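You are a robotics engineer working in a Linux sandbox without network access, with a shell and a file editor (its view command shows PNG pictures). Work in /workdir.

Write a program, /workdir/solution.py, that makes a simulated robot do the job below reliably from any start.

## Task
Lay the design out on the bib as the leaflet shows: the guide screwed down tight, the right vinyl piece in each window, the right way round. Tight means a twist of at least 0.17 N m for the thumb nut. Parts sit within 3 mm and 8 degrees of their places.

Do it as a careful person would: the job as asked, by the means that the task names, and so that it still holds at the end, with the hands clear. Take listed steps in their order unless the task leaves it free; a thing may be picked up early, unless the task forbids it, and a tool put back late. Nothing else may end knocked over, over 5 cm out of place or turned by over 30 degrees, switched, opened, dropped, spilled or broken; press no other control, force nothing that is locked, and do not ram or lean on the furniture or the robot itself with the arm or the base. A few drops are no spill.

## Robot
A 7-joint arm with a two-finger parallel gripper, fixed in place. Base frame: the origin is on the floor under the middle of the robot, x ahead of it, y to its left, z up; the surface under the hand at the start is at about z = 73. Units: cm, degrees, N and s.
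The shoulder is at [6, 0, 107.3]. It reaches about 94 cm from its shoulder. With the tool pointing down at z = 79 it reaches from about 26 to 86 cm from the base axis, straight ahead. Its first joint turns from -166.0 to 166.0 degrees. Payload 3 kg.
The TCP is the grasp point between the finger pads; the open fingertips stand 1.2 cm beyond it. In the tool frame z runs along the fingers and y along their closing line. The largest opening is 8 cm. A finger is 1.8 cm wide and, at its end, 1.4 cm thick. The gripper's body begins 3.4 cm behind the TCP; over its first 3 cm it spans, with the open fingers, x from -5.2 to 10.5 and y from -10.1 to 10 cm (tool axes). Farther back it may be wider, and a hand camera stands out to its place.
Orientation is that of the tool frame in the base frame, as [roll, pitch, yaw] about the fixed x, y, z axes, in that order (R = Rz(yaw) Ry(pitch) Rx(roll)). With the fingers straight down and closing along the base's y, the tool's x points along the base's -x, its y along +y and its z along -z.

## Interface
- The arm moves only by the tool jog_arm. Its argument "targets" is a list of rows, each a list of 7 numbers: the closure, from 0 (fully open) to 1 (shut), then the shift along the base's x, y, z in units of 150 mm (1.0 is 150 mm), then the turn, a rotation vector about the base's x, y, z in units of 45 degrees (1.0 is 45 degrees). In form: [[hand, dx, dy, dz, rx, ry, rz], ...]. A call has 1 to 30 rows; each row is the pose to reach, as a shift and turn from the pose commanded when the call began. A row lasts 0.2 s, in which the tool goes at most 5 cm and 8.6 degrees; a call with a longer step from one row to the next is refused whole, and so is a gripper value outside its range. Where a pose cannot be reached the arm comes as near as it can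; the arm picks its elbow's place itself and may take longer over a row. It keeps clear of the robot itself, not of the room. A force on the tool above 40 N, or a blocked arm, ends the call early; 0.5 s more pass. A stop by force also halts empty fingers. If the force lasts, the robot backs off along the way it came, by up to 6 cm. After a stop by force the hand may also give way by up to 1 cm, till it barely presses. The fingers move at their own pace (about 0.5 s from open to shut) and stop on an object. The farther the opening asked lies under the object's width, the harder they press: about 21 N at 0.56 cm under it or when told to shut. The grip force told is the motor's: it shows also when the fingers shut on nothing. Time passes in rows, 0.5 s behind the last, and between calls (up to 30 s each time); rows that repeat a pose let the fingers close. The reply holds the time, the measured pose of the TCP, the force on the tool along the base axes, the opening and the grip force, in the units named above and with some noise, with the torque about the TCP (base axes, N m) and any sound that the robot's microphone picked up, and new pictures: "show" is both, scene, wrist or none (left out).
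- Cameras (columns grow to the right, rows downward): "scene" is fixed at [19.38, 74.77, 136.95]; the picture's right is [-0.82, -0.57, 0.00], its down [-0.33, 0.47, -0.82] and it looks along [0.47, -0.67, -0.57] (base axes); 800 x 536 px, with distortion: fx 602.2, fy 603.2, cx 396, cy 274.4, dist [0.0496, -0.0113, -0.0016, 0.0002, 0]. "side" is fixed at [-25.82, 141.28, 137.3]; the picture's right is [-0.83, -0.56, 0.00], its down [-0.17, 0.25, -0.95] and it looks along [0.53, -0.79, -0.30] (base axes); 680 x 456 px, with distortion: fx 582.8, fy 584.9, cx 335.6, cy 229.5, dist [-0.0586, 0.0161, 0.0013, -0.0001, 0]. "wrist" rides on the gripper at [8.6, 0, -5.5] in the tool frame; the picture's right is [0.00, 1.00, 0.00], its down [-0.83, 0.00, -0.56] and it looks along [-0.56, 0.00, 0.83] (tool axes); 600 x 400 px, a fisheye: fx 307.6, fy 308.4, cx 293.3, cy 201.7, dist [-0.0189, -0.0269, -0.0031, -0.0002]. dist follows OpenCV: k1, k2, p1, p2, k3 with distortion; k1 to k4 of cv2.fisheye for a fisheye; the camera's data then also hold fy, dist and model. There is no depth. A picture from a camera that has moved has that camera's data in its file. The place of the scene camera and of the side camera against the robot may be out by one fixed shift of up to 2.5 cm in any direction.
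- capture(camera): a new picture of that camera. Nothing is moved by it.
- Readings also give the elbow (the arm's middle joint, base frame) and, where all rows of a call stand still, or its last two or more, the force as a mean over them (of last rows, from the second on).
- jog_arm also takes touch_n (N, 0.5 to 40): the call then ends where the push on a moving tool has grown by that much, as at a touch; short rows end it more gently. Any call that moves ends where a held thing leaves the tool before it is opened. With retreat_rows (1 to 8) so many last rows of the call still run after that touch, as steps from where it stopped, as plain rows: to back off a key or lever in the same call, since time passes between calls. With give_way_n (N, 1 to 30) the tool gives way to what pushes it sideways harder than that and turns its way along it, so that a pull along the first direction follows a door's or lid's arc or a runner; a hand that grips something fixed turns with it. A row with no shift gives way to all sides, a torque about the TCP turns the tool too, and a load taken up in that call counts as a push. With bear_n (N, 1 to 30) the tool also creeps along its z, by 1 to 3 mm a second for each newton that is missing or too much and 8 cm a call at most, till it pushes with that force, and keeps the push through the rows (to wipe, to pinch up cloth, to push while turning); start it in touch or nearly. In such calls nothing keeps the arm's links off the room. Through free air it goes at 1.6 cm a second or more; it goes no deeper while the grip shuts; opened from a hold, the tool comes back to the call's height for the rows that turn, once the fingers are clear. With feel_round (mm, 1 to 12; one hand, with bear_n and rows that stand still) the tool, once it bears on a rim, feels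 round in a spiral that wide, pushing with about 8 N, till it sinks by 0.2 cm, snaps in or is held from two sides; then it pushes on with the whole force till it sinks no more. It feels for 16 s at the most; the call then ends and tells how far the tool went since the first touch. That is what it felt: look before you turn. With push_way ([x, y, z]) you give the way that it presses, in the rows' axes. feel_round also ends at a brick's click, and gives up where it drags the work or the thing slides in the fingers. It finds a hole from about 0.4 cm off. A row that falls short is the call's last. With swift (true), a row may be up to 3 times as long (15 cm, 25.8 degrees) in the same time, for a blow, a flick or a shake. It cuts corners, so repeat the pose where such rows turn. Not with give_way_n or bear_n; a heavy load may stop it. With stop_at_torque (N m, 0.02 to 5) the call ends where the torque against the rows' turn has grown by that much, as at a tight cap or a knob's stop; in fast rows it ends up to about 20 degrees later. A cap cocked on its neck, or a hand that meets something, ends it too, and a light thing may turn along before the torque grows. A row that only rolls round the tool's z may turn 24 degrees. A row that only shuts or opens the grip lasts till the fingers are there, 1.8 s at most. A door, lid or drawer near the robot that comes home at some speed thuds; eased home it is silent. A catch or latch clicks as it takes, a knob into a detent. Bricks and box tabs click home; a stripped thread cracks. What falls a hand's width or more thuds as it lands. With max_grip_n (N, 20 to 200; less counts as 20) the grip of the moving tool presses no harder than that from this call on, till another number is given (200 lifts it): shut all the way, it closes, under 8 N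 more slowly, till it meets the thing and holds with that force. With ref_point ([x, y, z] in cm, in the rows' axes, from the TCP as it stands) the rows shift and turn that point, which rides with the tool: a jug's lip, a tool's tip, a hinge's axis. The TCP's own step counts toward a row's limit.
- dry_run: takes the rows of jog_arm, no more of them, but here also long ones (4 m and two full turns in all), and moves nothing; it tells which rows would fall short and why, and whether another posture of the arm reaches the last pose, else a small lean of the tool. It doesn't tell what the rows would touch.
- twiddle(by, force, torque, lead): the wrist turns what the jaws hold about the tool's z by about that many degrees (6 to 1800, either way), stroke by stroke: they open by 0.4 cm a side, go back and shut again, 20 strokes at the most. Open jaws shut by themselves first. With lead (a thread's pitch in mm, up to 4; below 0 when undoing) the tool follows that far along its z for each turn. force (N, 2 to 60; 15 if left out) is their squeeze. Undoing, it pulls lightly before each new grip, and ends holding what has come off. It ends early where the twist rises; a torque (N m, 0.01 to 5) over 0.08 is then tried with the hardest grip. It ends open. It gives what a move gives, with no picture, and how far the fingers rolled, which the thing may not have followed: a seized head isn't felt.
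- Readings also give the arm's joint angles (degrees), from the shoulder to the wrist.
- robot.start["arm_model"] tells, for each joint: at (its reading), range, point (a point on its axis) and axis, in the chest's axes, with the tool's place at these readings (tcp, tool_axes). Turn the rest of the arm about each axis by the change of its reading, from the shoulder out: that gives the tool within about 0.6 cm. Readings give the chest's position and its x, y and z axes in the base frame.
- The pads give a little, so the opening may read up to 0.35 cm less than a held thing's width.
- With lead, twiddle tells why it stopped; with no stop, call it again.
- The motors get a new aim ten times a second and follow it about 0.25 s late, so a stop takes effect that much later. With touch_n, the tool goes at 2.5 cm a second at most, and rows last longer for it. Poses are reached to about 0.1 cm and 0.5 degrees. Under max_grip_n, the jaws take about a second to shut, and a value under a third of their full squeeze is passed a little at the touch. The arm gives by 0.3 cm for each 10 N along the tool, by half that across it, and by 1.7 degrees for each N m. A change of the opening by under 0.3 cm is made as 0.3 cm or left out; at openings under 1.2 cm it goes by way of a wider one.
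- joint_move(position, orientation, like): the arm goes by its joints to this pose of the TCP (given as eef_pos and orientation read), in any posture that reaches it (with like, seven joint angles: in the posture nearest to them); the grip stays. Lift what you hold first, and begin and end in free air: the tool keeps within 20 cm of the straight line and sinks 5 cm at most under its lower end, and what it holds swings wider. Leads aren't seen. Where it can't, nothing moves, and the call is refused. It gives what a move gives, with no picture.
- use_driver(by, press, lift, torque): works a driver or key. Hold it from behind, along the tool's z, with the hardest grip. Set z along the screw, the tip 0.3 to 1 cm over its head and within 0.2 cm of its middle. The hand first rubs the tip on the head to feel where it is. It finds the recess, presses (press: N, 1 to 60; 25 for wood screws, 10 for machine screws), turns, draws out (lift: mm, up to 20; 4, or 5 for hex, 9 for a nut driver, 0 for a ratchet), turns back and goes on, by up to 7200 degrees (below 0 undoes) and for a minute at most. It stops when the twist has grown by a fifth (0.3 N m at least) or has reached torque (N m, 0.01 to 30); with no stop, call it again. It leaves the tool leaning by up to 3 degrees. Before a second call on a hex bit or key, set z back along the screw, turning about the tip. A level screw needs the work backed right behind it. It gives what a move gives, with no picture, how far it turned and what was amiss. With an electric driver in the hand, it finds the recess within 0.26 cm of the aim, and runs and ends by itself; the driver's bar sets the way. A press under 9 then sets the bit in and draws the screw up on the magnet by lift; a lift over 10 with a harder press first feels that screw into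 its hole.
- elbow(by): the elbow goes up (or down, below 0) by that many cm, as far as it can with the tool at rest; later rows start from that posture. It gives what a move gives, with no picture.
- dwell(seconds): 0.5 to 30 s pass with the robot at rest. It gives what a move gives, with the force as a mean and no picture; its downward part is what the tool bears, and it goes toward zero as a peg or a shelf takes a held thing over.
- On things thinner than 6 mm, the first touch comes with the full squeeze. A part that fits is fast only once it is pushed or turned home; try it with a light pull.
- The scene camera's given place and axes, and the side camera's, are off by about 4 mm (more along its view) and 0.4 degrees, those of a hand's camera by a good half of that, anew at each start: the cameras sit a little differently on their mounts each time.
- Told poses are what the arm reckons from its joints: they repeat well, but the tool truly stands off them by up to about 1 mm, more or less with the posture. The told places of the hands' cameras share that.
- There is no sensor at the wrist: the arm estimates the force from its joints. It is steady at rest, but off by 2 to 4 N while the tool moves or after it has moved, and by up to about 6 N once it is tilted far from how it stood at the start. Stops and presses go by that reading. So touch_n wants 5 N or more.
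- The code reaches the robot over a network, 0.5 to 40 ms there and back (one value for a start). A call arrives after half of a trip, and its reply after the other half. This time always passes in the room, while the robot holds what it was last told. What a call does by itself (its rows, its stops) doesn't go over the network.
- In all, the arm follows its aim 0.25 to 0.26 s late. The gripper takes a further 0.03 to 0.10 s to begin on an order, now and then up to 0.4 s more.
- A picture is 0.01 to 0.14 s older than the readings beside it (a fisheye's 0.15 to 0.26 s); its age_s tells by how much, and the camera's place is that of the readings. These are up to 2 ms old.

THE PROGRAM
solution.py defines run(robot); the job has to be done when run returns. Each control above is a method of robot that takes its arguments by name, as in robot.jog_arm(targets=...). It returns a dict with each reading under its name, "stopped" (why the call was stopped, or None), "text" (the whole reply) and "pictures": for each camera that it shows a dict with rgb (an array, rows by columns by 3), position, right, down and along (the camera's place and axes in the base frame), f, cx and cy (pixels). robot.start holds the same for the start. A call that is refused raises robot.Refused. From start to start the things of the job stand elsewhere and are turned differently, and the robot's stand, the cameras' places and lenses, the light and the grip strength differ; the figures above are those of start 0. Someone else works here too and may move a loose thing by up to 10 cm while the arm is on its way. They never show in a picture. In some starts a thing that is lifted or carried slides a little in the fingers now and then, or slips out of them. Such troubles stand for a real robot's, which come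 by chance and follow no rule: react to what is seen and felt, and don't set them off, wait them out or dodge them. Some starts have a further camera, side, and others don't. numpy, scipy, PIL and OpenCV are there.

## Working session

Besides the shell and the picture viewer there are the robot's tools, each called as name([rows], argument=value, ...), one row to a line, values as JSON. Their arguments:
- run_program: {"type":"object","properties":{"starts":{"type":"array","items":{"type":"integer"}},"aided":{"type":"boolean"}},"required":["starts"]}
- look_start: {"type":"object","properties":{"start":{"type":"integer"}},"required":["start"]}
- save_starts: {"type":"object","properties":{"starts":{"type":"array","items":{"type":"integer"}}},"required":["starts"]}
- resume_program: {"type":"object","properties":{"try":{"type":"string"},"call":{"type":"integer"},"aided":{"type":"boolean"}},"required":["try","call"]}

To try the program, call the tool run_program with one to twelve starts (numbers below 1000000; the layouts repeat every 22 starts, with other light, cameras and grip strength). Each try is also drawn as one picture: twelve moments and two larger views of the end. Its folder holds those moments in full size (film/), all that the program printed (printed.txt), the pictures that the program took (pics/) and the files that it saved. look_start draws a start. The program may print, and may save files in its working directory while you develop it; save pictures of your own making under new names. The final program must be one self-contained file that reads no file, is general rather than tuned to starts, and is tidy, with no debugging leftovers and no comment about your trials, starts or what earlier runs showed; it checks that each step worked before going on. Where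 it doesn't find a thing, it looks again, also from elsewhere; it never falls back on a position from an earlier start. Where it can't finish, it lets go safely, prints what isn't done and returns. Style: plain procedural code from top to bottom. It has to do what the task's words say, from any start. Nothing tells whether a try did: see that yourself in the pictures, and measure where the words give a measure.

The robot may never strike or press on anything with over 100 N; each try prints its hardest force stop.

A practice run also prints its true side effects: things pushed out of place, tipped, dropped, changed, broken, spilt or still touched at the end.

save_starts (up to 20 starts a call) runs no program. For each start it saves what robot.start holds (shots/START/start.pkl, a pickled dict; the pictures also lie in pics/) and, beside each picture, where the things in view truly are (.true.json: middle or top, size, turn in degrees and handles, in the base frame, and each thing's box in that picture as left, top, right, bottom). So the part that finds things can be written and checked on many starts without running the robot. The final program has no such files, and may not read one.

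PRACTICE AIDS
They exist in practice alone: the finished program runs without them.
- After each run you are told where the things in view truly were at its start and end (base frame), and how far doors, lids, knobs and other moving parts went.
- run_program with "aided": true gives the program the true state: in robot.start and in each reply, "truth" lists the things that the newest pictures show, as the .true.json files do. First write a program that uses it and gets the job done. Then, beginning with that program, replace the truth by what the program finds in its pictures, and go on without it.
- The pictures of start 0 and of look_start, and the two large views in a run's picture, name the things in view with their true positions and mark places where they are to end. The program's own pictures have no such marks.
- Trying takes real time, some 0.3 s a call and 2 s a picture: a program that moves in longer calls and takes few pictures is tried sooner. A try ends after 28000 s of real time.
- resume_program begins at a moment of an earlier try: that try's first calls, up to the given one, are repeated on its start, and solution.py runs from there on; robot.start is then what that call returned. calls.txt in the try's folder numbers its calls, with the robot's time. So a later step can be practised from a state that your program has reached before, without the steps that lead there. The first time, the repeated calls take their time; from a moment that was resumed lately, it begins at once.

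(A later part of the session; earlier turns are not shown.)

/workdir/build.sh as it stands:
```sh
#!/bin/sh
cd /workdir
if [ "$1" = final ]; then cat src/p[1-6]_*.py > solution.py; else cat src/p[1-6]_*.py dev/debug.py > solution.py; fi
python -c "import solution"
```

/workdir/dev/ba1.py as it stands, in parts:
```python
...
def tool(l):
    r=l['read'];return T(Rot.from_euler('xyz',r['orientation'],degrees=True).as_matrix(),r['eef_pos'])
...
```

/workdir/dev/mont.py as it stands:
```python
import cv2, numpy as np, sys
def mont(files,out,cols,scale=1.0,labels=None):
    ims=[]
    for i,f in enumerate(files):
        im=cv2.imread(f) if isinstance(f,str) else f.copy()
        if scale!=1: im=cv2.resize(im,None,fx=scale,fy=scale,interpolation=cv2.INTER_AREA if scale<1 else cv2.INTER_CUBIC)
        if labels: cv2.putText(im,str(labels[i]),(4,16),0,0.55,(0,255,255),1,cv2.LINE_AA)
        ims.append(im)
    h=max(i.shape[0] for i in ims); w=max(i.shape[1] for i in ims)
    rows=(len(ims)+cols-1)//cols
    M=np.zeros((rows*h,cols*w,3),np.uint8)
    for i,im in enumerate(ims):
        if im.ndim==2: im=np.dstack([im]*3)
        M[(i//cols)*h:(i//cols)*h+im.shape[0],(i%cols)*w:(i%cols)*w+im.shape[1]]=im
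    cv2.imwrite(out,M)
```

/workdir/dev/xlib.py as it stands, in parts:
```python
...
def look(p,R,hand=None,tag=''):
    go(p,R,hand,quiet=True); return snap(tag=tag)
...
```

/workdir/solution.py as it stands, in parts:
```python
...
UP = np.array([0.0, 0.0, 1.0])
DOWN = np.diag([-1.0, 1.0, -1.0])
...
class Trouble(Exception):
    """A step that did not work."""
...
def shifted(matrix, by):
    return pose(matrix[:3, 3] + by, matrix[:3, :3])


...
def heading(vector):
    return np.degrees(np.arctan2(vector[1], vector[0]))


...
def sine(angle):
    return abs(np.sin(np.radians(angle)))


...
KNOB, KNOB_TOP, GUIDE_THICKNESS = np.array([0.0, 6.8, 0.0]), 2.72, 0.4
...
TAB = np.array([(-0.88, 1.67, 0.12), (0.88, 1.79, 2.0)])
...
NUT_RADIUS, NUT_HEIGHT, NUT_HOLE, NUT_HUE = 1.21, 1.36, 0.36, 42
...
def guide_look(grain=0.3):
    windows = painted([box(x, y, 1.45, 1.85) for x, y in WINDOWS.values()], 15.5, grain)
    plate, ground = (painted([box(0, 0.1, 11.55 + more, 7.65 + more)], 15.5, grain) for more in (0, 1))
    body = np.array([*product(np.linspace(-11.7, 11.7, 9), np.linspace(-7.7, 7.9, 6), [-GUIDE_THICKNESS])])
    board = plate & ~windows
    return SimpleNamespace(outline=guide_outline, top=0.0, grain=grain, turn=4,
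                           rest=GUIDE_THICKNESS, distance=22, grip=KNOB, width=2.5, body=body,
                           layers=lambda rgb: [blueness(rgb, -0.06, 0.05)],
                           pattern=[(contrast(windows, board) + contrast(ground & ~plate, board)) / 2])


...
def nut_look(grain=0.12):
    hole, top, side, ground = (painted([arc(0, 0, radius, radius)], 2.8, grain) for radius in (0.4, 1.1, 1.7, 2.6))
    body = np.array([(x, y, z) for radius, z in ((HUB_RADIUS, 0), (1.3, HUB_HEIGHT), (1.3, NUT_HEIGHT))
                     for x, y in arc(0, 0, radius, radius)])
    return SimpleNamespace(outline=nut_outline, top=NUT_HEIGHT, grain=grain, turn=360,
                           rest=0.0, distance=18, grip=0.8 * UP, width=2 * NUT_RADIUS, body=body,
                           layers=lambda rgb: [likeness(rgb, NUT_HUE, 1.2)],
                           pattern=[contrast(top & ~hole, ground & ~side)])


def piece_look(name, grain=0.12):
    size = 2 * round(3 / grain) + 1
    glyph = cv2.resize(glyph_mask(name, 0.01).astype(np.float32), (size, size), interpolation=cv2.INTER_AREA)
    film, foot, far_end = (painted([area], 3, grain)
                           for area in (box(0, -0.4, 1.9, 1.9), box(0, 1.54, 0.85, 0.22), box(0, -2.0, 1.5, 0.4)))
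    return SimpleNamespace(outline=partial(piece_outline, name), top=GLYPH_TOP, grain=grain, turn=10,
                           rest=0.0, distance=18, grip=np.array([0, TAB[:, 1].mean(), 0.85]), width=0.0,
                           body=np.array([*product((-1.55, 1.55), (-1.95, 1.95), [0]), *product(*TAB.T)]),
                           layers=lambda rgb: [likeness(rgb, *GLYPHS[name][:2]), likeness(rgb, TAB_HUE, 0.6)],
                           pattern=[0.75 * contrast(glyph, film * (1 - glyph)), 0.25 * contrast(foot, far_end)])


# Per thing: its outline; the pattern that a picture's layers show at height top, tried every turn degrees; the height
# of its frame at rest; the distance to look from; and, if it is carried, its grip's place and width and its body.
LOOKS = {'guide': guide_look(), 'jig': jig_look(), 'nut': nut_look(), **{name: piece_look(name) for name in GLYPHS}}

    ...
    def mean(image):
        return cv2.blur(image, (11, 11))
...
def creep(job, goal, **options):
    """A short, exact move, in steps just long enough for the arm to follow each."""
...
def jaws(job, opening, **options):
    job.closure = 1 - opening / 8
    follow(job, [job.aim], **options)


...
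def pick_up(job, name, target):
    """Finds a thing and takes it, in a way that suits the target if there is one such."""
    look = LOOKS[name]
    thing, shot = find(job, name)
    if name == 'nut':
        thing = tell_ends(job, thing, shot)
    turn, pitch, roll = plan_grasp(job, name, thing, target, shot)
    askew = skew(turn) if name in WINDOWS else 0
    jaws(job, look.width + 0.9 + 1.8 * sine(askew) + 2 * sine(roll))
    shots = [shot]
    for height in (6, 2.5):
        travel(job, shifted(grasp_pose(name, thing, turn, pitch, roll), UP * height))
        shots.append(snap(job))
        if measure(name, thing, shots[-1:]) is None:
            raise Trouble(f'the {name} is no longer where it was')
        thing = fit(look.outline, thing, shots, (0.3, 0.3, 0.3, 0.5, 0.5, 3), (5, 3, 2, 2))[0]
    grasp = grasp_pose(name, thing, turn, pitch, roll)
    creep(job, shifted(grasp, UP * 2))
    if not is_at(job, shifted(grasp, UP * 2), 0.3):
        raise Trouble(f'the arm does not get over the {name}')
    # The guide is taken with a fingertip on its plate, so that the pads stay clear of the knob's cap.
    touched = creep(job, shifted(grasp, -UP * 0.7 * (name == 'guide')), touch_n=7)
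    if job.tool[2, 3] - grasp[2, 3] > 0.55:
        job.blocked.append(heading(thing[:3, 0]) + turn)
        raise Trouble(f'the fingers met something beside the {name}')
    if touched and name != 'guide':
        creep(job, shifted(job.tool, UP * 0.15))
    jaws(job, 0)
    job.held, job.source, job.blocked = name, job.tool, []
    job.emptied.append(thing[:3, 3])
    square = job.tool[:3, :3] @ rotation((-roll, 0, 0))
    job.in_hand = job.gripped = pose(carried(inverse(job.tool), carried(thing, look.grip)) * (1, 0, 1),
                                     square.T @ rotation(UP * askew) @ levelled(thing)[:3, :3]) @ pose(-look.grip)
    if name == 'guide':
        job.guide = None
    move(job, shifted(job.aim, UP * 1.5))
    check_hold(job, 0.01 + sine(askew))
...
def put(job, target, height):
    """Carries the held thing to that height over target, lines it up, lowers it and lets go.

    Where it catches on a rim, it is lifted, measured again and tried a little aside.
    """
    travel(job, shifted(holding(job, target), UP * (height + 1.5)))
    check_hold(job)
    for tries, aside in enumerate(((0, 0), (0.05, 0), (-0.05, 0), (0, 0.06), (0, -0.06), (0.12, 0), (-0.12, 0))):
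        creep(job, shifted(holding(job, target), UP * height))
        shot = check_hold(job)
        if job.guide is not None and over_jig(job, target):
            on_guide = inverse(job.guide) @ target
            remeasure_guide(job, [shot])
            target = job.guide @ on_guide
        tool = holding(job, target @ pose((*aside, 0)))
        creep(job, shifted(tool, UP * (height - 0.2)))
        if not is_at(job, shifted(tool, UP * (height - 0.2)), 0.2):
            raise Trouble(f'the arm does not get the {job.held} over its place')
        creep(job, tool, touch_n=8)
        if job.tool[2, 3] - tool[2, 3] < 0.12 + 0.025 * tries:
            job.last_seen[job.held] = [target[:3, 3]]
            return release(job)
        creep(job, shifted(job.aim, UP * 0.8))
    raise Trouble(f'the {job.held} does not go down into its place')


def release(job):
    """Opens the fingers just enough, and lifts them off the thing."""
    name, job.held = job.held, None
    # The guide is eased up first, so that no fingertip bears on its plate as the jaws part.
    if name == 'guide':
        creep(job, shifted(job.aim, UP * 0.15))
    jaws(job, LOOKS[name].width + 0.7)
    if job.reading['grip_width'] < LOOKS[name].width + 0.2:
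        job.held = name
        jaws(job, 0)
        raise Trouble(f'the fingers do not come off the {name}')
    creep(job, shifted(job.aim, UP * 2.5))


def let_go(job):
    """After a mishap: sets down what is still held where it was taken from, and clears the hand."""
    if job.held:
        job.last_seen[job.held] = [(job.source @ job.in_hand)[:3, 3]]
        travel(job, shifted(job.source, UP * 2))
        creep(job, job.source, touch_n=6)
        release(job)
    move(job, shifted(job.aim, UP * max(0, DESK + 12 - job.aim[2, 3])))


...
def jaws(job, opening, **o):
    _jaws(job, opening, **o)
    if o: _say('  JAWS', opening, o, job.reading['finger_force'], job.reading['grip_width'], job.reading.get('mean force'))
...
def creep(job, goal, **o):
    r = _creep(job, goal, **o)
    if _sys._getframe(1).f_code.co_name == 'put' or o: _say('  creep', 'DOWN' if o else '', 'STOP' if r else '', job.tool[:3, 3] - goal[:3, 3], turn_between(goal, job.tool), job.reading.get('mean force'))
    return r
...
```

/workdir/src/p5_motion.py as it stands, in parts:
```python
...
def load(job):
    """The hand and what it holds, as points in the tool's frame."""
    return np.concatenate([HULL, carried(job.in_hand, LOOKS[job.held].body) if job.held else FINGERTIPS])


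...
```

View /workdir/dev/a.png

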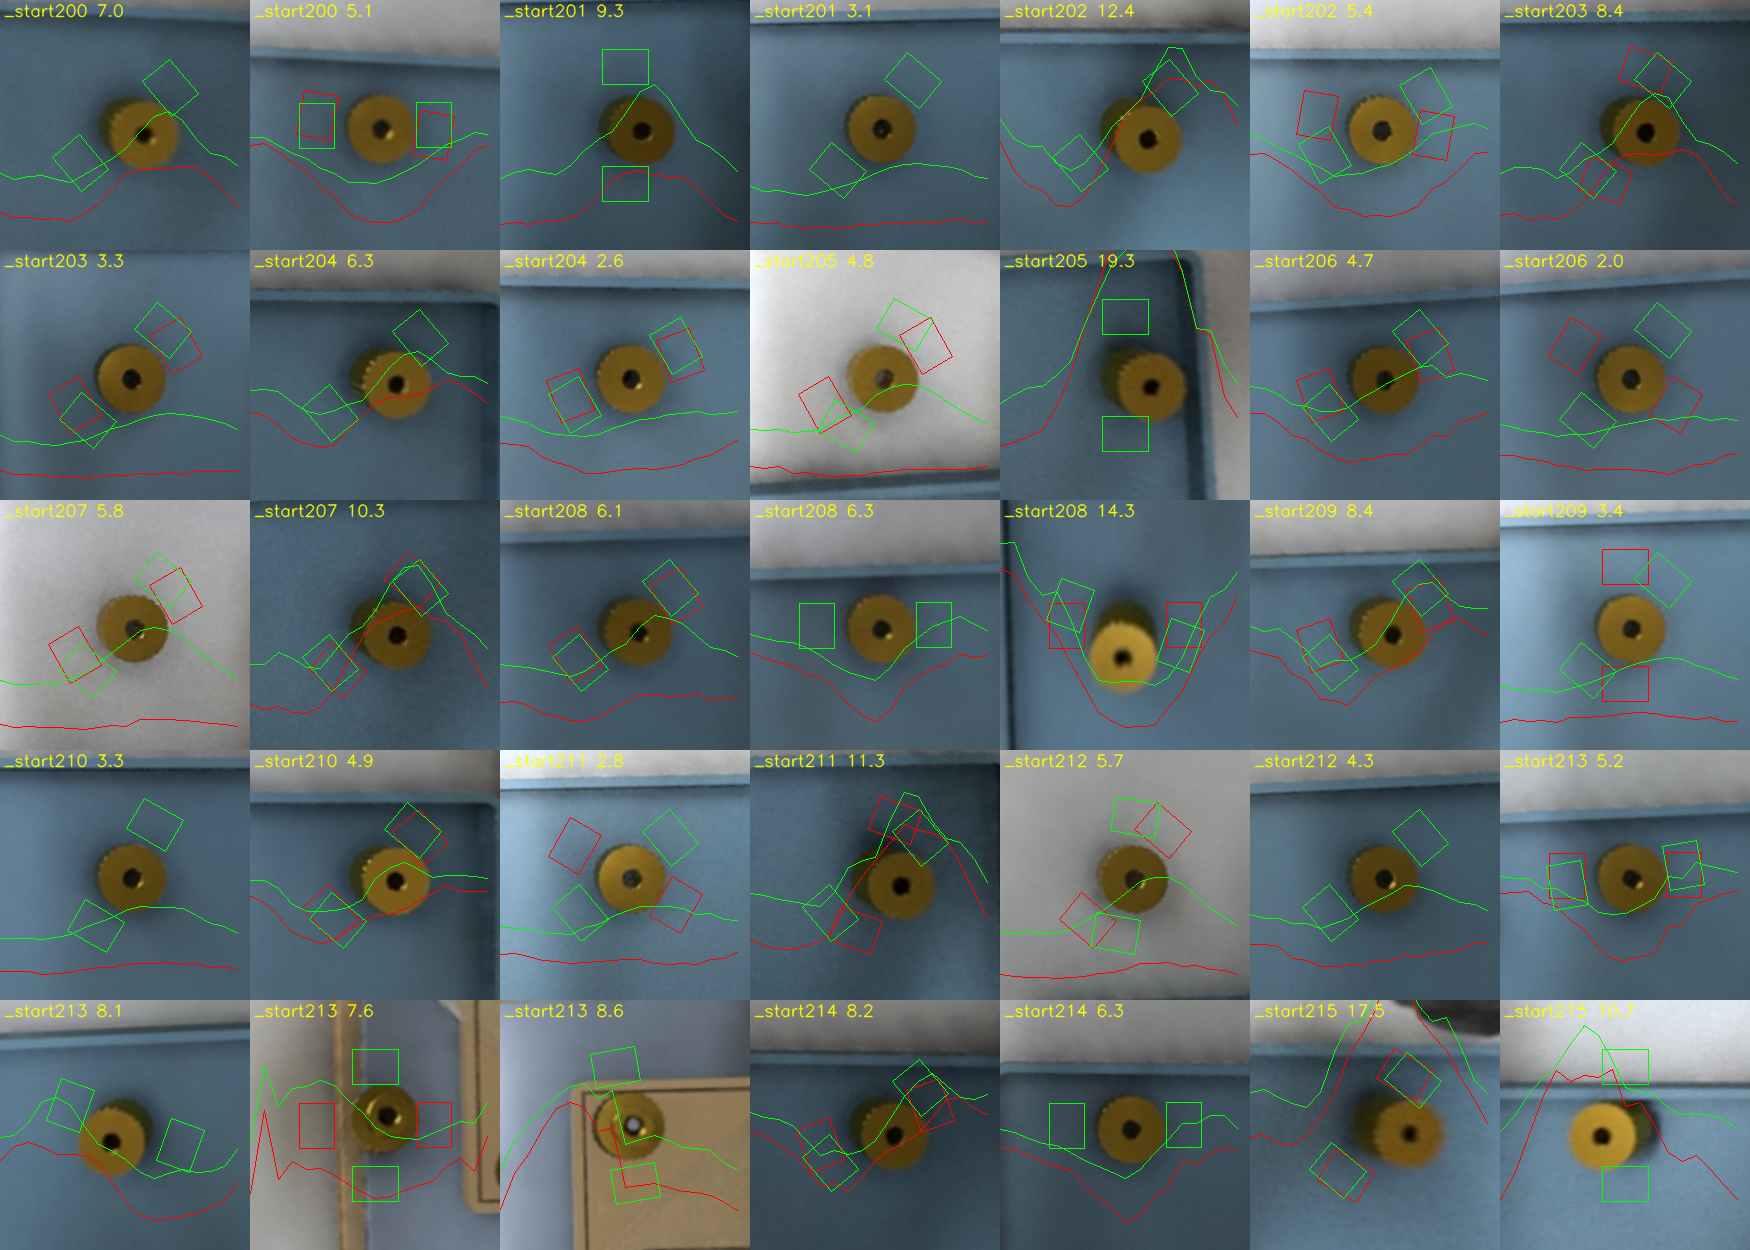

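```bash
cd /workdir; python - <<'E'
import glob
def sub(old,new):
    fs=[p for p in glob.glob('src/p*.py') if old in open(p).read()]
    assert len(fs)==1,(old,fs)
    s=open(fs[0]).read(); assert s.count(old)==1,old
    open(fs[0],'w').write(s.replace(old,new))
sub('''    # The guide is eased up first, so that no fingertip bears on its plate as the jaws part.
    if name == 'guide':
        creep(job, shifted(job.aim, UP * 0.15))
''','')
sub("rest=GUIDE_THICKNESS, distance=22, grip=KNOB, width=2.5, body=body,","rest=GUIDE_THICKNESS, distance=22, grip=KNOB, width=2.5, gap=0.15, body=body,")
sub("grip=0.8 * UP, width=2 * NUT_RADIUS, body=body,","grip=0.8 * UP, width=2 * NUT_RADIUS, gap=0.0, body=body,")
sub("grip=np.array([0, TAB[:, 1].mean(), 0.85]), width=0.0,","grip=np.array([0, TAB[:, 1].mean(), 0.85]), width=0.0, gap=0.06,")
sub('''# of its frame at rest; the distance to look from; and, if it is carried, its grip's place and width and its body.
''','''# of its frame at rest; the distance to look from; and, if it is carried, its grip's place and width, the gap that is
# left under it when it is let go, and its body.
''')
sub('''    jaws(job, look.width + 0.9 + 1.8 * sine(askew) + 2 * sine(roll))
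''','''    opening = look.width + 0.9 + 1.8 * sine(askew) + 2 * sine(roll)
    jaws(job, opening)
''')
sub('''    if job.tool[2, 3] - grasp[2, 3] > 0.55:
        job.blocked.append(heading(thing[:3, 0]) + turn)
        raise Trouble(f'the fingers met something beside the {name}')
    if touched and name != 'guide':
        creep(job, shifted(job.tool, UP * 0.15))
    jaws(job, 0)
''','''    if job.tool[2, 3] - grasp[2, 3] < 0.55:
        if touched and name != 'guide':
            creep(job, shifted(job.tool, UP * 0.15))
        jaws(job, 0)
    # The jaws stay too wide if they did not get down, or if they have caught a tray's rim along with the thing.
    if job.reading['grip_width'] > look.width + 0.2:
        jaws(job, opening)
        job.blocked.append(heading(thing[:3, 0]) + turn)
        raise Trouble(f'the fingers met something beside the {name}')
''')
sub('''        creep(job, tool, touch_n=8)
''','''        tool = shifted(tool, UP * LOOKS[job.held].gap)
        creep(job, tool, touch_n=8)
''')
sub("creep(job, job.source, touch_n=6)","creep(job, shifted(job.source, UP * LOOKS[job.held].gap), touch_n=6)")
E
./build.sh final; diff solution.py final_060.py | grep -c '^<'; awk 'length>120' solution.py; ./build.sh
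for f in $(grep -l "Stopped\|Traceback" runs/0[3-6]*/printed.txt); do echo "$f: $(grep Mishap $f | sed 's/Mishap: //' | sort | uniq -c | sort -rn | head -2 | tr -s ' ' | tr '\n' ';')"; done
```

```text
16
runs/033_start122/printed.txt:  8 the flower is out of reach.; 4 the fingers met something beside the guide.;
runs/042_start212/printed.txt:  7 the diamond is nowhere to be seen.; 1 the nut is not in the fingers.;
runs/042_start213/printed.txt:  5 the nut does not get tight.; 2 the nut does not sit on its stud.;
runs/042_start214/printed.txt:  5 the diamond is no longer where it was.; 2 the diamond is nowhere to be seen.;
runs/042_start215/printed.txt:  2 the nut is no longer where it was.; 2 the arm does not get the nut over its place.;
runs/042_start217/printed.txt:  7 the diamond is nowhere to be seen.; 1 the nut is not in the fingers.;
runs/043_start2201/printed.txt:  8 the nut is nowhere to be seen.; 1 the nut is not in the fingers.;
runs/045_start2201/printed.txt: 
runs/047_start2201/printed.txt: 
runs/050_start2201/printed.txt: 
runs/051_start2201/printed.txt: 
runs/054_start307/printed.txt:  6 the nut is out of reach.; 2 the nut is not in the fingers.;
runs/055_start307/printed.txt:  8 the arm does not get there.;
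runs/066_start4417/printed.txt:  6 the guide is no longer where it was.; 1 the nut is not in the fingers.;
```

run_program(starts=[4417,215,4439,4461,4418,4410])

```text
start 4417: the program ran to its end; ended at 1499 s after 581 calls; force stops 0; side effects: none; picture: runs/067_start4417/film.png
truly, at the start (base frame, cm): pressing jig middle [67.3, 7.9, 75.0], turned -177.0 degrees; vinyl letter middle [48.9, -15.6, 74.0], turned -66.0 degrees; vinyl letter middle [58.0, -32.8, 74.5], turned -42.0 degrees; vinyl heart motif middle [67.3, -20.4, 74.5], turned 88.0 degrees; vinyl letter middle [76.9, -17.6, 74.5], turned -59.0 degrees; vinyl letter middle [83.0, -17.1, 74.5], turned -45.0 degrees; vinyl diamond motif middle [73.6, -23.0, 74.5], turned -87.0 degrees; vinyl letter middle [77.5, -28.4, 74.5], turned -165.0 degrees; vinyl flower motif middle [80.8, -23.0, 74.5], turned -94.0 degrees; placement guide middle [70.0, 45.1, 75.0], turned -180.0 degrees; thumb nut middle [66.6, 30.7, 74.2], turned 47.0 degrees; thumb nut middle [78.6, 32.2, 74.2], turned 69.0 degrees
truly, at the end (base frame, cm): pressing jig middle [67.3, 7.9, 75.0], turned -177.0 degrees; vinyl letter middle [63.7, 4.4, 76.4], turned -177.0 degrees; vinyl letter middle [71.0, 4.8, 76.4], turned -177.0 degrees; vinyl heart motif middle [67.0, 10.8, 76.4], turned -176.0 degrees; vinyl letter middle [60.2, 4.3, 76.4], turned -177.0 degrees; vinyl letter middle [74.6, 5.0, 76.4], turned -177.0 degrees; vinyl diamond motif middle [63.5, 9.4, 76.4], turned -177.0 degrees; vinyl letter middle [67.4, 4.6, 76.4], turned -176.0 degrees; vinyl flower motif middle [70.8, 9.8, 76.4], turned -177.0 degrees; placement guide middle [67.3, 6.4, 76.9], turned -177.0 degrees; thumb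 nut middle [56.8, 11.8, 76.5], turned 89.0 degrees; thumb nut middle [77.2, 13.0, 76.5], turned 89.0 degrees; vinyl star motif middle [59.2, -23.0, 74.5], turned -98.0 degrees; transfer tray middle [70.0, -23.0, 73.6], turned -90.0 degrees
Mishap: the guide is no longer where it was.
Mishap: the flower is no longer where it was.
Done.

start 215: the program ran to its end; ended at 1439 s after 560 calls; force stops 0; side effects: none; picture: runs/067_start215/film.png
truly, at the start (base frame, cm): pressing jig middle [67.3, 7.9, 75.0], turned -177.0 degrees; vinyl letter middle [48.9, -15.6, 74.0], turned -66.0 degrees; vinyl letter middle [58.0, -32.8, 74.5], turned -42.0 degrees; vinyl heart motif middle [67.3, -20.4, 74.5], turned 88.0 degrees; vinyl letter middle [76.9, -17.6, 74.5], turned -59.0 degrees; vinyl letter middle [83.0, -17.1, 74.5], turned -45.0 degrees; vinyl diamond motif middle [73.6, -23.0, 74.5], turned -87.0 degrees; vinyl letter middle [77.5, -28.4, 74.5], turned -165.0 degrees; vinyl flower motif middle [80.8, -23.0, 74.5], turned -94.0 degrees; placement guide middle [70.0, 45.1, 75.0], turned -180.0 degrees; thumb nut middle [66.6, 30.7, 74.2], turned 47.0 degrees; thumb nut middle [78.6, 32.2, 74.2], turned 69.0 degrees
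truly, at the end (base frame, cm): pressing jig middle [67.3, 8.0, 75.0], turned -177.0 degrees; vinyl letter middle [63.9, 4.4, 76.4], turned -177.0 degrees; vinyl letter middle [71.2, 4.9, 76.4], turned -176.0 degrees; vinyl heart motif middle [67.2, 10.9, 76.4], turned -177.0 degrees; vinyl letter middle [60.3, 4.3, 76.4], turned -177.0 degrees; vinyl letter middle [74.6, 5.0, 76.4], turned -177.0 degrees; vinyl diamond motif middle [63.6, 9.5, 76.4], turned -176.0 degrees; vinyl letter middle [67.5, 4.7, 76.4], turned -177.0 degrees; vinyl flower motif middle [70.9, 9.9, 76.4], turned -176.0 degrees; placement guide middle [67.4, 6.5, 76.9], turned -177.0 degrees; thumb nut middle [56.8, 11.9, 76.5], turned 86.0 degrees; thumb nut middle [77.2, 13.0, 76.5], turned 85.0 degrees; vinyl star motif middle [59.2, -22.9, 74.5], turned -98.0 degrees; transfer tray middle [70.0, -22.9, 73.6], turned -90.0 degrees
Mishap: the guide is not in the fingers.
Done.

start 4439: the program ran to its end; ended at 1489 s after 572 calls; force stops 0; side effects: none; picture: runs/067_start4439/film.png
truly, at the start (base frame, cm): pressing jig middle [67.3, 7.9, 75.0], turned -177.0 degrees; vinyl letter middle [48.9, -15.6, 74.0], turned -66.0 degrees; vinyl letter middle [58.0, -32.8, 74.5], turned -43.0 degrees; vinyl heart motif middle [67.3, -20.4, 74.5], turned 88.0 degrees; vinyl letter middle [76.9, -17.6, 74.5], turned -59.0 degrees; vinyl letter middle [83.0, -17.1, 74.5], turned -45.0 degrees; vinyl diamond motif middle [73.6, -23.0, 74.5], turned -87.0 degrees; vinyl letter middle [77.5, -28.4, 74.5], turned -165.0 degrees; vinyl flower motif middle [80.8, -23.0, 74.5], turned -94.0 degrees; placement guide middle [70.0, 45.1, 75.0], turned -180.0 degrees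; thumb nut middle [66.6, 30.6, 74.2], turned 47.0 degrees; thumb nut middle [78.6, 32.2, 74.2], turned 69.0 degrees; vinyl star motif middle [59.2, -23.0, 74.5], turned -98.0 degrees
truly, at the end (base frame, cm): pressing jig middle [67.3, 7.8, 75.0], turned -177.0 degrees; vinyl letter middle [63.9, 4.5, 76.4], turned -177.0 degrees; vinyl letter middle [71.1, 4.9, 76.4], turned -177.0 degrees; vinyl heart motif middle [67.1, 10.9, 76.4], turned -177.0 degrees; vinyl letter middle [60.3, 4.3, 76.4], turned -177.0 degrees; vinyl letter middle [74.7, 5.0, 76.4], turned -177.0 degrees; vinyl diamond motif middle [63.6, 9.5, 76.4], turned -177.0 degrees; vinyl letter middle [67.5, 4.6, 76.4], turned -177.0 degrees; vinyl flower motif middle [70.9, 9.9, 76.4], turned -177.0 degrees; placement guide middle [67.4, 6.4, 76.9], turned -177.0 degrees; thumb nut middle [56.9, 11.7, 76.5], turned -10.0 degrees; thumb nut middle [77.2, 12.9, 76.5], turned 75.0 degrees; vinyl star motif middle [59.2, -23.0, 74.5], turned -98.0 degrees; transfer tray middle [70.0, -23.0, 73.6], turned -90.0 degrees
Mishap: the fingers met something beside the nut.
Done.

start 4461: the program ran to its end; ended at 1342 s after 534 calls; force stops 0; side effects: none; picture: runs/067_start4461/film.png
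truly, at the start (base frame, cm): pressing jig middle [67.3, 7.9, 75.0], turned -177.0 degrees; vinyl letter middle [48.9, -15.6, 74.0], turned -66.0 degrees; vinyl letter middle [58.0, -32.8, 74.5], turned -43.0 degrees; vinyl heart motif middle [67.3, -20.4, 74.5], turned 88.0 degrees; vinyl letter middle [76.9, -17.6, 74.5], turned -59.0 degrees; vinyl letter middle [83.0, -17.1, 74.5], turned -45.0 degrees; vinyl diamond motif middle [73.6, -23.0, 74.5], turned -87.0 degrees; vinyl letter middle [77.5, -28.4, 74.5], turned -165.0 degrees; vinyl flower motif middle [80.8, -23.0, 74.5], turned -94.0 degrees; placement guide middle [70.0, 45.1, 75.0], turned -180.0 degrees; thumb nut middle [66.6, 30.6, 74.2], turned 47.0 degrees; thumb nut middle [78.6, 32.2, 74.2], turned 69.0 degrees; vinyl star motif middle [59.2, -23.0, 74.5], turned -98.0 degrees; vinyl ring motif middle [66.4, -30.2, 74.5], turned -85.0 degrees
truly, at the end (base frame, cm): pressing jig middle [67.2, 7.9, 75.0], turned -177.0 degrees; vinyl letter middle [63.8, 4.6, 76.4], turned -177.0 degrees; vinyl letter middle [71.1, 4.8, 76.4], turned -177.0 degrees; vinyl heart motif middle [67.1, 10.9, 76.4], turned -177.0 degrees; vinyl letter middle [60.3, 4.3, 76.4], turned -177.0 degrees; vinyl letter middle [74.6, 5.1, 76.4], turned -177.0 degrees; vinyl diamond motif middle [63.7, 9.5, 76.4], turned -177.0 degrees; vinyl letter middle [67.4, 4.7, 76.4], turned -177.0 degrees; vinyl flower motif middle [70.9, 9.9, 76.4], turned -177.0 degrees; placement guide middle [67.4, 6.5, 76.9], turned -177.0 degrees; thumb nut middle [56.8, 11.8, 76.5], turned 97.0 degrees; thumb nut middle [77.2, 13.0, 76.5], turned 78.0 degrees; vinyl star motif middle [59.2, -23.0, 74.5], turned -98.0 degrees; transfer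 tray middle [70.0, -23.0, 73.6], turned -90.0 degrees
Done.

start 4418: the program ran to its end; ended at 1372 s after 536 calls; force stops 0; side effects: none; picture: runs/067_start4418/film.png
truly, at the start (base frame, cm): pressing jig middle [59.4, -2.4, 75.0], turned -179.0 degrees; vinyl letter middle [59.7, -27.2, 74.5], turned 23.0 degrees; vinyl letter middle [48.9, -27.9, 74.0], turned 9.0 degrees; vinyl heart motif middle [69.8, -28.1, 74.5], turned 147.0 degrees; vinyl letter middle [83.4, -40.3, 74.5], turned -19.0 degrees; vinyl letter middle [80.1, -26.8, 74.5], turned 152.0 degrees; vinyl diamond motif middle [73.7, -36.1, 74.5], turned 30.0 degrees; vinyl letter middle [73.5, -42.6, 74.5], turned 0.0 degrees; vinyl flower motif middle [65.7, -34.5, 74.5], turned 114.0 degrees; placement guide middle [69.2, 35.5, 75.0], turned 178.0 degrees; thumb nut middle [58.0, 22.5, 74.2], turned 126.0 degrees; thumb nut middle [82.9, 23.7, 74.2], turned 126.0 degrees; guide tray middle [69.1, 32.4, 73.6], turned -92.0 degrees
truly, at the end (base frame, cm): pressing jig middle [59.3, -2.3, 75.0], turned -179.0 degrees; vinyl letter middle [55.8, -5.7, 76.4], turned -179.0 degrees; vinyl letter middle [63.0, -5.5, 76.4], turned -179.0 degrees; vinyl heart motif middle [59.3, 0.6, 76.4], turned -179.0 degrees; vinyl letter middle [52.3, -5.7, 76.4], turned -179.0 degrees; vinyl letter middle [66.6, -5.3, 76.4], turned -179.0 degrees; vinyl diamond motif middle [55.7, -0.6, 76.4], turned -179.0 degrees; vinyl letter middle [59.4, -5.6, 76.4], turned -179.0 degrees; vinyl flower motif middle [63.0, -0.4, 76.4], turned -179.0 degrees; placement guide middle [59.4, -3.8, 76.9], turned -179.0 degrees; thumb nut middle [49.0, 2.0, 76.5], turned 71.0 degrees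; thumb nut middle [69.4, 2.4, 76.5], turned 152.0 degrees; vinyl star motif middle [59.2, -33.0, 74.5], turned -98.0 degrees; transfer tray middle [70.0, -33.0, 73.6], turned -90.0 degrees
Done.

start 4410: the program ran to its end; ended at 1299 s after 536 calls; force stops 0; side effects: none; picture: runs/067_start4410/film.png
truly, at the start (base frame, cm): pressing jig middle [68.1, 11.1, 75.0], turned -88.0 degrees; vinyl letter middle [50.1, -12.5, 74.0], turned 86.0 degrees; vinyl letter middle [40.4, -14.1, 74.0], turned -106.0 degrees; vinyl heart motif middle [72.8, -19.4, 74.5], turned 59.0 degrees; vinyl letter middle [66.4, -23.0, 74.5], turned -94.0 degrees; vinyl letter middle [78.4, -13.9, 74.5], turned 106.0 degrees; vinyl diamond motif middle [71.8, -28.4, 74.5], turned 179.0 degrees; vinyl letter middle [79.1, -29.8, 74.5], turned -82.0 degrees; vinyl flower motif middle [80.0, -19.3, 74.5], turned 169.0 degrees; placement guide middle [71.5, 46.7, 75.0], turned -8.0 degrees; thumb nut middle [59.1, 33.8, 74.2], turned 156.0 degrees; thumb nut middle [73.8, 34.9, 74.2], turned 88.0 degrees; vinyl star motif middle [59.2, -23.0, 74.5], turned -98.0 degrees; transfer tray middle [70.0, -23.0, 73.6], turned -90.0 degrees
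truly, at the end (base frame, cm): pressing jig middle [68.1, 11.1, 75.0], turned -88.0 degrees; vinyl letter middle [71.5, 7.7, 76.4], turned -88.0 degrees; vinyl letter middle [71.2, 15.0, 76.4], turned -88.0 degrees; vinyl heart motif middle [65.2, 11.2, 76.4], turned -89.0 degrees; vinyl letter middle [71.5, 4.1, 76.4], turned -88.0 degrees; vinyl letter middle [71.2, 18.6, 76.4], turned -88.0 degrees; vinyl diamond motif middle [66.4, 7.6, 76.4], turned -88.0 degrees; vinyl letter middle [71.4, 11.3, 76.4], turned -88.0 degrees; vinyl flower motif middle [66.3, 14.8, 76.4], turned -88.0 degrees; placement guide middle [69.6, 11.3, 76.9], turned -88.0 degrees; thumb nut middle [63.9, 0.8, 76.5], turned 100.0 degrees; thumb nut middle [63.3, 21.2, 76.5], turned 79.0 degrees; vinyl star motif middle [59.2, -23.0, 74.5], turned -98.0 degrees
Mishap: the L is no longer where it was.
Done.
```

```bash
cd /workdir; for d in runs/067_*; do echo $d; grep "PLAN nut\|PRINT\|passed its" $d/trace.txt | cut -c1-70 | tr '\n' ';'; echo; grep -c "creep DOWN STOP" $d/trace.txt; done; diff <(sed -n '/development only/,$p' runs/042_start212/solution.py) dev/debug.py | grep '^<' | cut -c1-200 | head -20
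```

```text
runs/067_start215
PRINT Mishap: the guide is not in the fingers.;  PLAN nut (20, 3, 0);  PLAN nut (0, 0, 0);PRINT Done.;
4
runs/067_start4410
  PLAN nut (60, 0, 0);  PLAN nut (270, 0, 0);PRINT Mishap: the L is no longer where it was.;PRINT Done.;
3
runs/067_start4417
PRINT Mishap: the guide is no longer where it was.;  PLAN nut (20, 3, 0);  PLAN nut (0, 0, 0);PRINT Mishap: the flower is no longer where it was.;PRINT Done.;
5
runs/067_start4418
  PLAN nut (0, 6, 0);  PLAN nut (270, 0, 0);PRINT Done.;
3
runs/067_start4439
  PLAN nut (30, 3, 0);  PLAN nut (180, 0, 0);PRINT Mishap: the fingers met something beside the nut.;  PLAN nut (90, 0, 0);PRINT Done.;
4
runs/067_start4461
  PLAN nut (30, 3, 0);  PLAN nut (180, 0, 0);PRINT Done.;
4
<     t = [l for l in job.reading['text'].split('\n') if not l.startswith(_STD + ('stopped',))]
< 
< 
< # ================================================================ development only: staged drops
< _put, _check = put, check_hold
< _TODO = {'guide': 'source', 'nut': 'target', 'L': 'source', 'C': 'target', 'heart': 'target', 'diamond': 'mid'}
< def put(job, target, height):
<     name = job.held
<     where = _TODO.pop(name, None)
<     if where is None:
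<         return _put(job, target, height)
<     rng = np.random.default_rng(int(job.reading['clock'] * 100))
<     if where == 'source':
<         move(job, shifted(job.aim, UP * rng.uniform(0, 1.5)))
<     elif where == 'mid':
<         goal = shifted(holding(job, target), UP * (height + 1.5))
<         travel(job, shifted(goal, (job.aim[:3, 3] - goal[:3, 3]) * (0.5, 0.5, 0) + UP * 2))
<     else:
<         travel(job, shifted(holding(job, target), (*rng.uniform(-0.3, 0.3, 2), height + rng.uniform(0, 1.5))))
<     _say('  STAGED DROP', name, where, _six(job.tool @ job.in_hand))
```

```bash
cd /workdir; grep -A3 "PLAN nut (180" runs/067_start4439/trace.txt | head -0; grep -v "     fit" runs/067_start4439/trace.txt | grep -B4 "met something" | cut -c1-150; cat dev/drops.py | head -30; for f in runs/0[2-6]*/trace.txt; do grep -q "STAGED" $f && continue; grep -B3 "not in the fingers" $f | grep "left the tool\|not in the" | cut -c1-150 | tr '\n' ' ' | sed "s|^|${f:5:13} |" | sed 's/stopped in row/r/g; s/PRINT Mishap: the//g; s/is not in the fingers//g; s/the thing that was held[^[]*//g'; grep -q "not in the fingers" $f && echo; done
```

```text
  PLAN nut (180, 0, 0)
#44 call 196 fasten>take_nut>pick_up [  66.6    30.55   81.24 -180.      0.3  -179.  ] w 3.28 q3 1.9
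#45 call 199 fasten>take_nut>pick_up [  66.65   30.52   77.68 -180.      0.2  -179.5 ] w 3.28 q3 1.6
  creep DOWN  [0.01 0.01 0.08] [-0.   -0.2  -0.08] [0.8, -0.68, 0.35]
PRINT Mishap: the fingers met something beside the nut.


# ================================================================ development only: staged drops
_put, _check = put, check_hold
_TODO = {'guide': 'source', 'nut': 'target', 'L': 'source', 'C': 'target', 'heart': 'target', 'diamond': 'mid'}
def put(job, target, height):
    name = job.held
    where = _TODO.pop(name, None)
    if where is None:
        return _put(job, target, height)
    rng = np.random.default_rng(int(job.reading['clock'] * 100))
    if where == 'source':
        move(job, shifted(job.aim, UP * rng.uniform(0, 1.5)))
    elif where == 'mid':
        goal = shifted(holding(job, target), UP * (height + 1.5))
        travel(job, shifted(goal, (job.aim[:3, 3] - goal[:3, 3]) * (0.5, 0.5, 0) + UP * 2))
    else:
        travel(job, shifted(holding(job, target), (*rng.uniform(-0.3, 0.3, 2), height + rng.uniform(0, 1.5))))
    _say('  STAGED DROP', name, where, _six(job.tool @ job.in_hand))
    held, job.held = job.held, None
    jaws(job, LOOKS[name].width + 1.0)
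    job.held = held
    t = job.robot.capture(camera='scene').get('truth') or []
    _say('  AFTER', [(x['name'][:9], x['centre'], x['yaw']) for x in t if np.linalg.norm(np.array(x['centre'][:2]) - job.tool[:2, 3]) < 10])
    raise lost(job)
034_start122/  diamond . 
034_start139/  flower . 
034_start146/  nut . 
034_start151/  nut . 
041_start208/  nut . 
041_start211/  nut . 
052_start2201  nut . 
053_start2211  C . 
053_start2215  nut .  heart . 
053_start2219  K . 
066_start4417  nut . 
066_start4421  nut . 
067_start215/  guide . 
```

```bash
cd /workdir; for r in 034_start122 034_start139 053_start2211 053_start2215 053_start2219; do echo "== $r"; grep -v "     fit\|RESEM\|RING" runs/$r/trace.txt | grep -B3 -A1 "the \(diamond\|flower\|C\|heart\|K\) is not in the fingers" | cut -c1-140; done; for r in 212 213 214 215 216 217; do grep -A1 "STAGED DROP diamond" runs/042_start$r/trace.txt | sed "s/('pressing[^)]*)//; s/('placement[^)]*)//" | cut -c1-220; done
```

```text
== 034_start122
#123 call 499 lay_piece>pick_up [  78.65  -25.02   78.1  -179.9     0.1    79.1 ] w 0.92 q3 -29.8
  creep DOWN  [0.05 0.02 0.01] [-0.08  0.12  0.1 ] [0.71, -0.77, 1.02]
#124 call 504 lay_piece>pick_up>check_hold [  78.77  -24.99   77.06 -179.9     0.1    79.1 ] w 0.02 q3 -29.3
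PRINT Mishap: the diamond is not in the fingers.
  POSTURE joint_move [0.2, 12.4, -19.4, 124.3, 6.1, 43.9, -49.1]
== 034_start139
#99 call 410 lay_piece>pick_up [  71.85  -24.87   81.6  -179.8     0.2  -155.3 ] w 0.9 q3 -16.4
#100 call 413 lay_piece>pick_up [  71.81  -24.85   78.15 -179.8     0.2  -155.3 ] w 0.9 q3 -15.3
  creep DOWN  [-0.04  0.01 -0.01] [-0.1  -0.27 -0.07] [0.3, 1.0, 0.31]
PRINT Mishap: the flower is not in the fingers.
#101 call 422 lay_piece>pick_up>find>look_at [  73.78  -25.32   84.59  179.8    -5.   -141.7 ] w 8.0 q3 -15.3
== 053_start2211
#75 call 343 lay_piece>pick_up [ 82.1  -25.62  78.15 179.9   -6.1  -15.  ] w 0.82 q3 18.2
  creep DOWN  [-0.01  0.03 -0.05] [-0.12 -0.07  0.09] [0.01, 2.75, -0.43]
#76 call 348 lay_piece>pick_up>check_hold [ 82.18 -25.67  77.12 179.9   -6.1  -15.5 ] w 0.04 q3 17.9
PRINT Mishap: the C is not in the fingers.
#77 call 356 lay_piece>pick_up>find>look_at [  75.28   -7.16   84.73 -180.     -5.   -127.  ] w 8.0 q3 -2.2
== 053_start2215
#118 call 501 lay_piece>pick_up [  81.82  -30.04   78.36  179.7    17.9  -141.5 ] w 1.38 q3 -8.2
  creep DOWN  [ 0.01 -0.   -0.02] [-0.27  0.04  0.45] [1.35, 1.62, -0.13]
#119 call 506 lay_piece>pick_up>check_hold [  81.85  -30.06   77.34 -179.8    17.8  -140.8 ] w 0.06 q3 -7.9
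PRINT Mishap: the heart is not in the fingers.
#120 call 513 lay_piece>pick_up>find>look_at [  77.23  -15.73   84.69 -180.     -4.9  -133.6 ] w 8.0 q3 -18.6
== 053_start2219
#85 call 379 lay_piece>pick_up [  48.82  -27.52   77.55 -179.6     0.1   178.2 ] w 0.96 q3 -7.0
  creep DOWN  [-0.03 -0.05 -0.02] [ 0.2  -0.11  0.09] [-1.11, 0.32, 0.36]
#86 call 384 lay_piece>pick_up>check_hold [ 48.82 -27.57  76.47 179.8    0.1  178.2 ] w 0.03 q3 -7.3
PRINT Mishap: the K is not in the fingers.
#87 call 391 lay_piece>pick_up>find>look_at [  53.42  -24.1    84.95  180.     -5.   -148.4 ] w 8.0 q3 -8.2
  STAGED DROP diamond mid [ 68.47 -15.78  79.73  -0.35  -0.08 -11.75]
  AFTER [('vinyl dia', [68.4, -19.8, 73.6], -7.0), ('thumb nut', [67.7, -6.1, 76.5], 49.0)]
  STAGED DROP diamond mid [ 70.06  -0.7   79.74  -0.13  -0.09 -97.86]
  AFTER [('vinyl let', [68.9, 6.7, 76.4], -98.0), ('vinyl dia', [69.4, -3.7, 74.7], -96.0)]
  STAGED DROP diamond mid [  64.22  -16.71   79.75   -0.16    0.02 -178.96]
  AFTER [('vinyl dia', [64.1, -16.8, 74.0], -180.0)]
  STAGED DROP diamond mid [ 74.02 -14.21  79.68  -0.14  -0.07 -93.22]
  AFTER [('vinyl dia', [74.4, -13.0, 75.2], -34.0)]
```

```bash
cd /workdir; python - <<'E'
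import sys,pickle,cv2,re
sys.path.insert(0,'dev')
from mont import mont
ims=[];nm=[]
for r in (212,214,217):
    T=open(f'runs/042_start{r}/trace.txt').read()
    ks=[int(k) for k in re.findall(r'^#(\d+) ',T[T.index('STAGED DROP diamond'):],re.M)][:2]
    L=pickle.load(open(f'runs/042_start{r}/log.pkl','rb'))
    for k in ks:
        ims.append(cv2.resize(L[k]['pic']['rgb'][40:300,100:490,::-1],(600,400)));nm.append(f'{r} {k}')
mont([ims[i] for i in (0,2,4,1,3,5)],'dev/a.png',3,1,[nm[i] for i in (0,2,4,1,3,5)])
E
```

```text
(no output)
```

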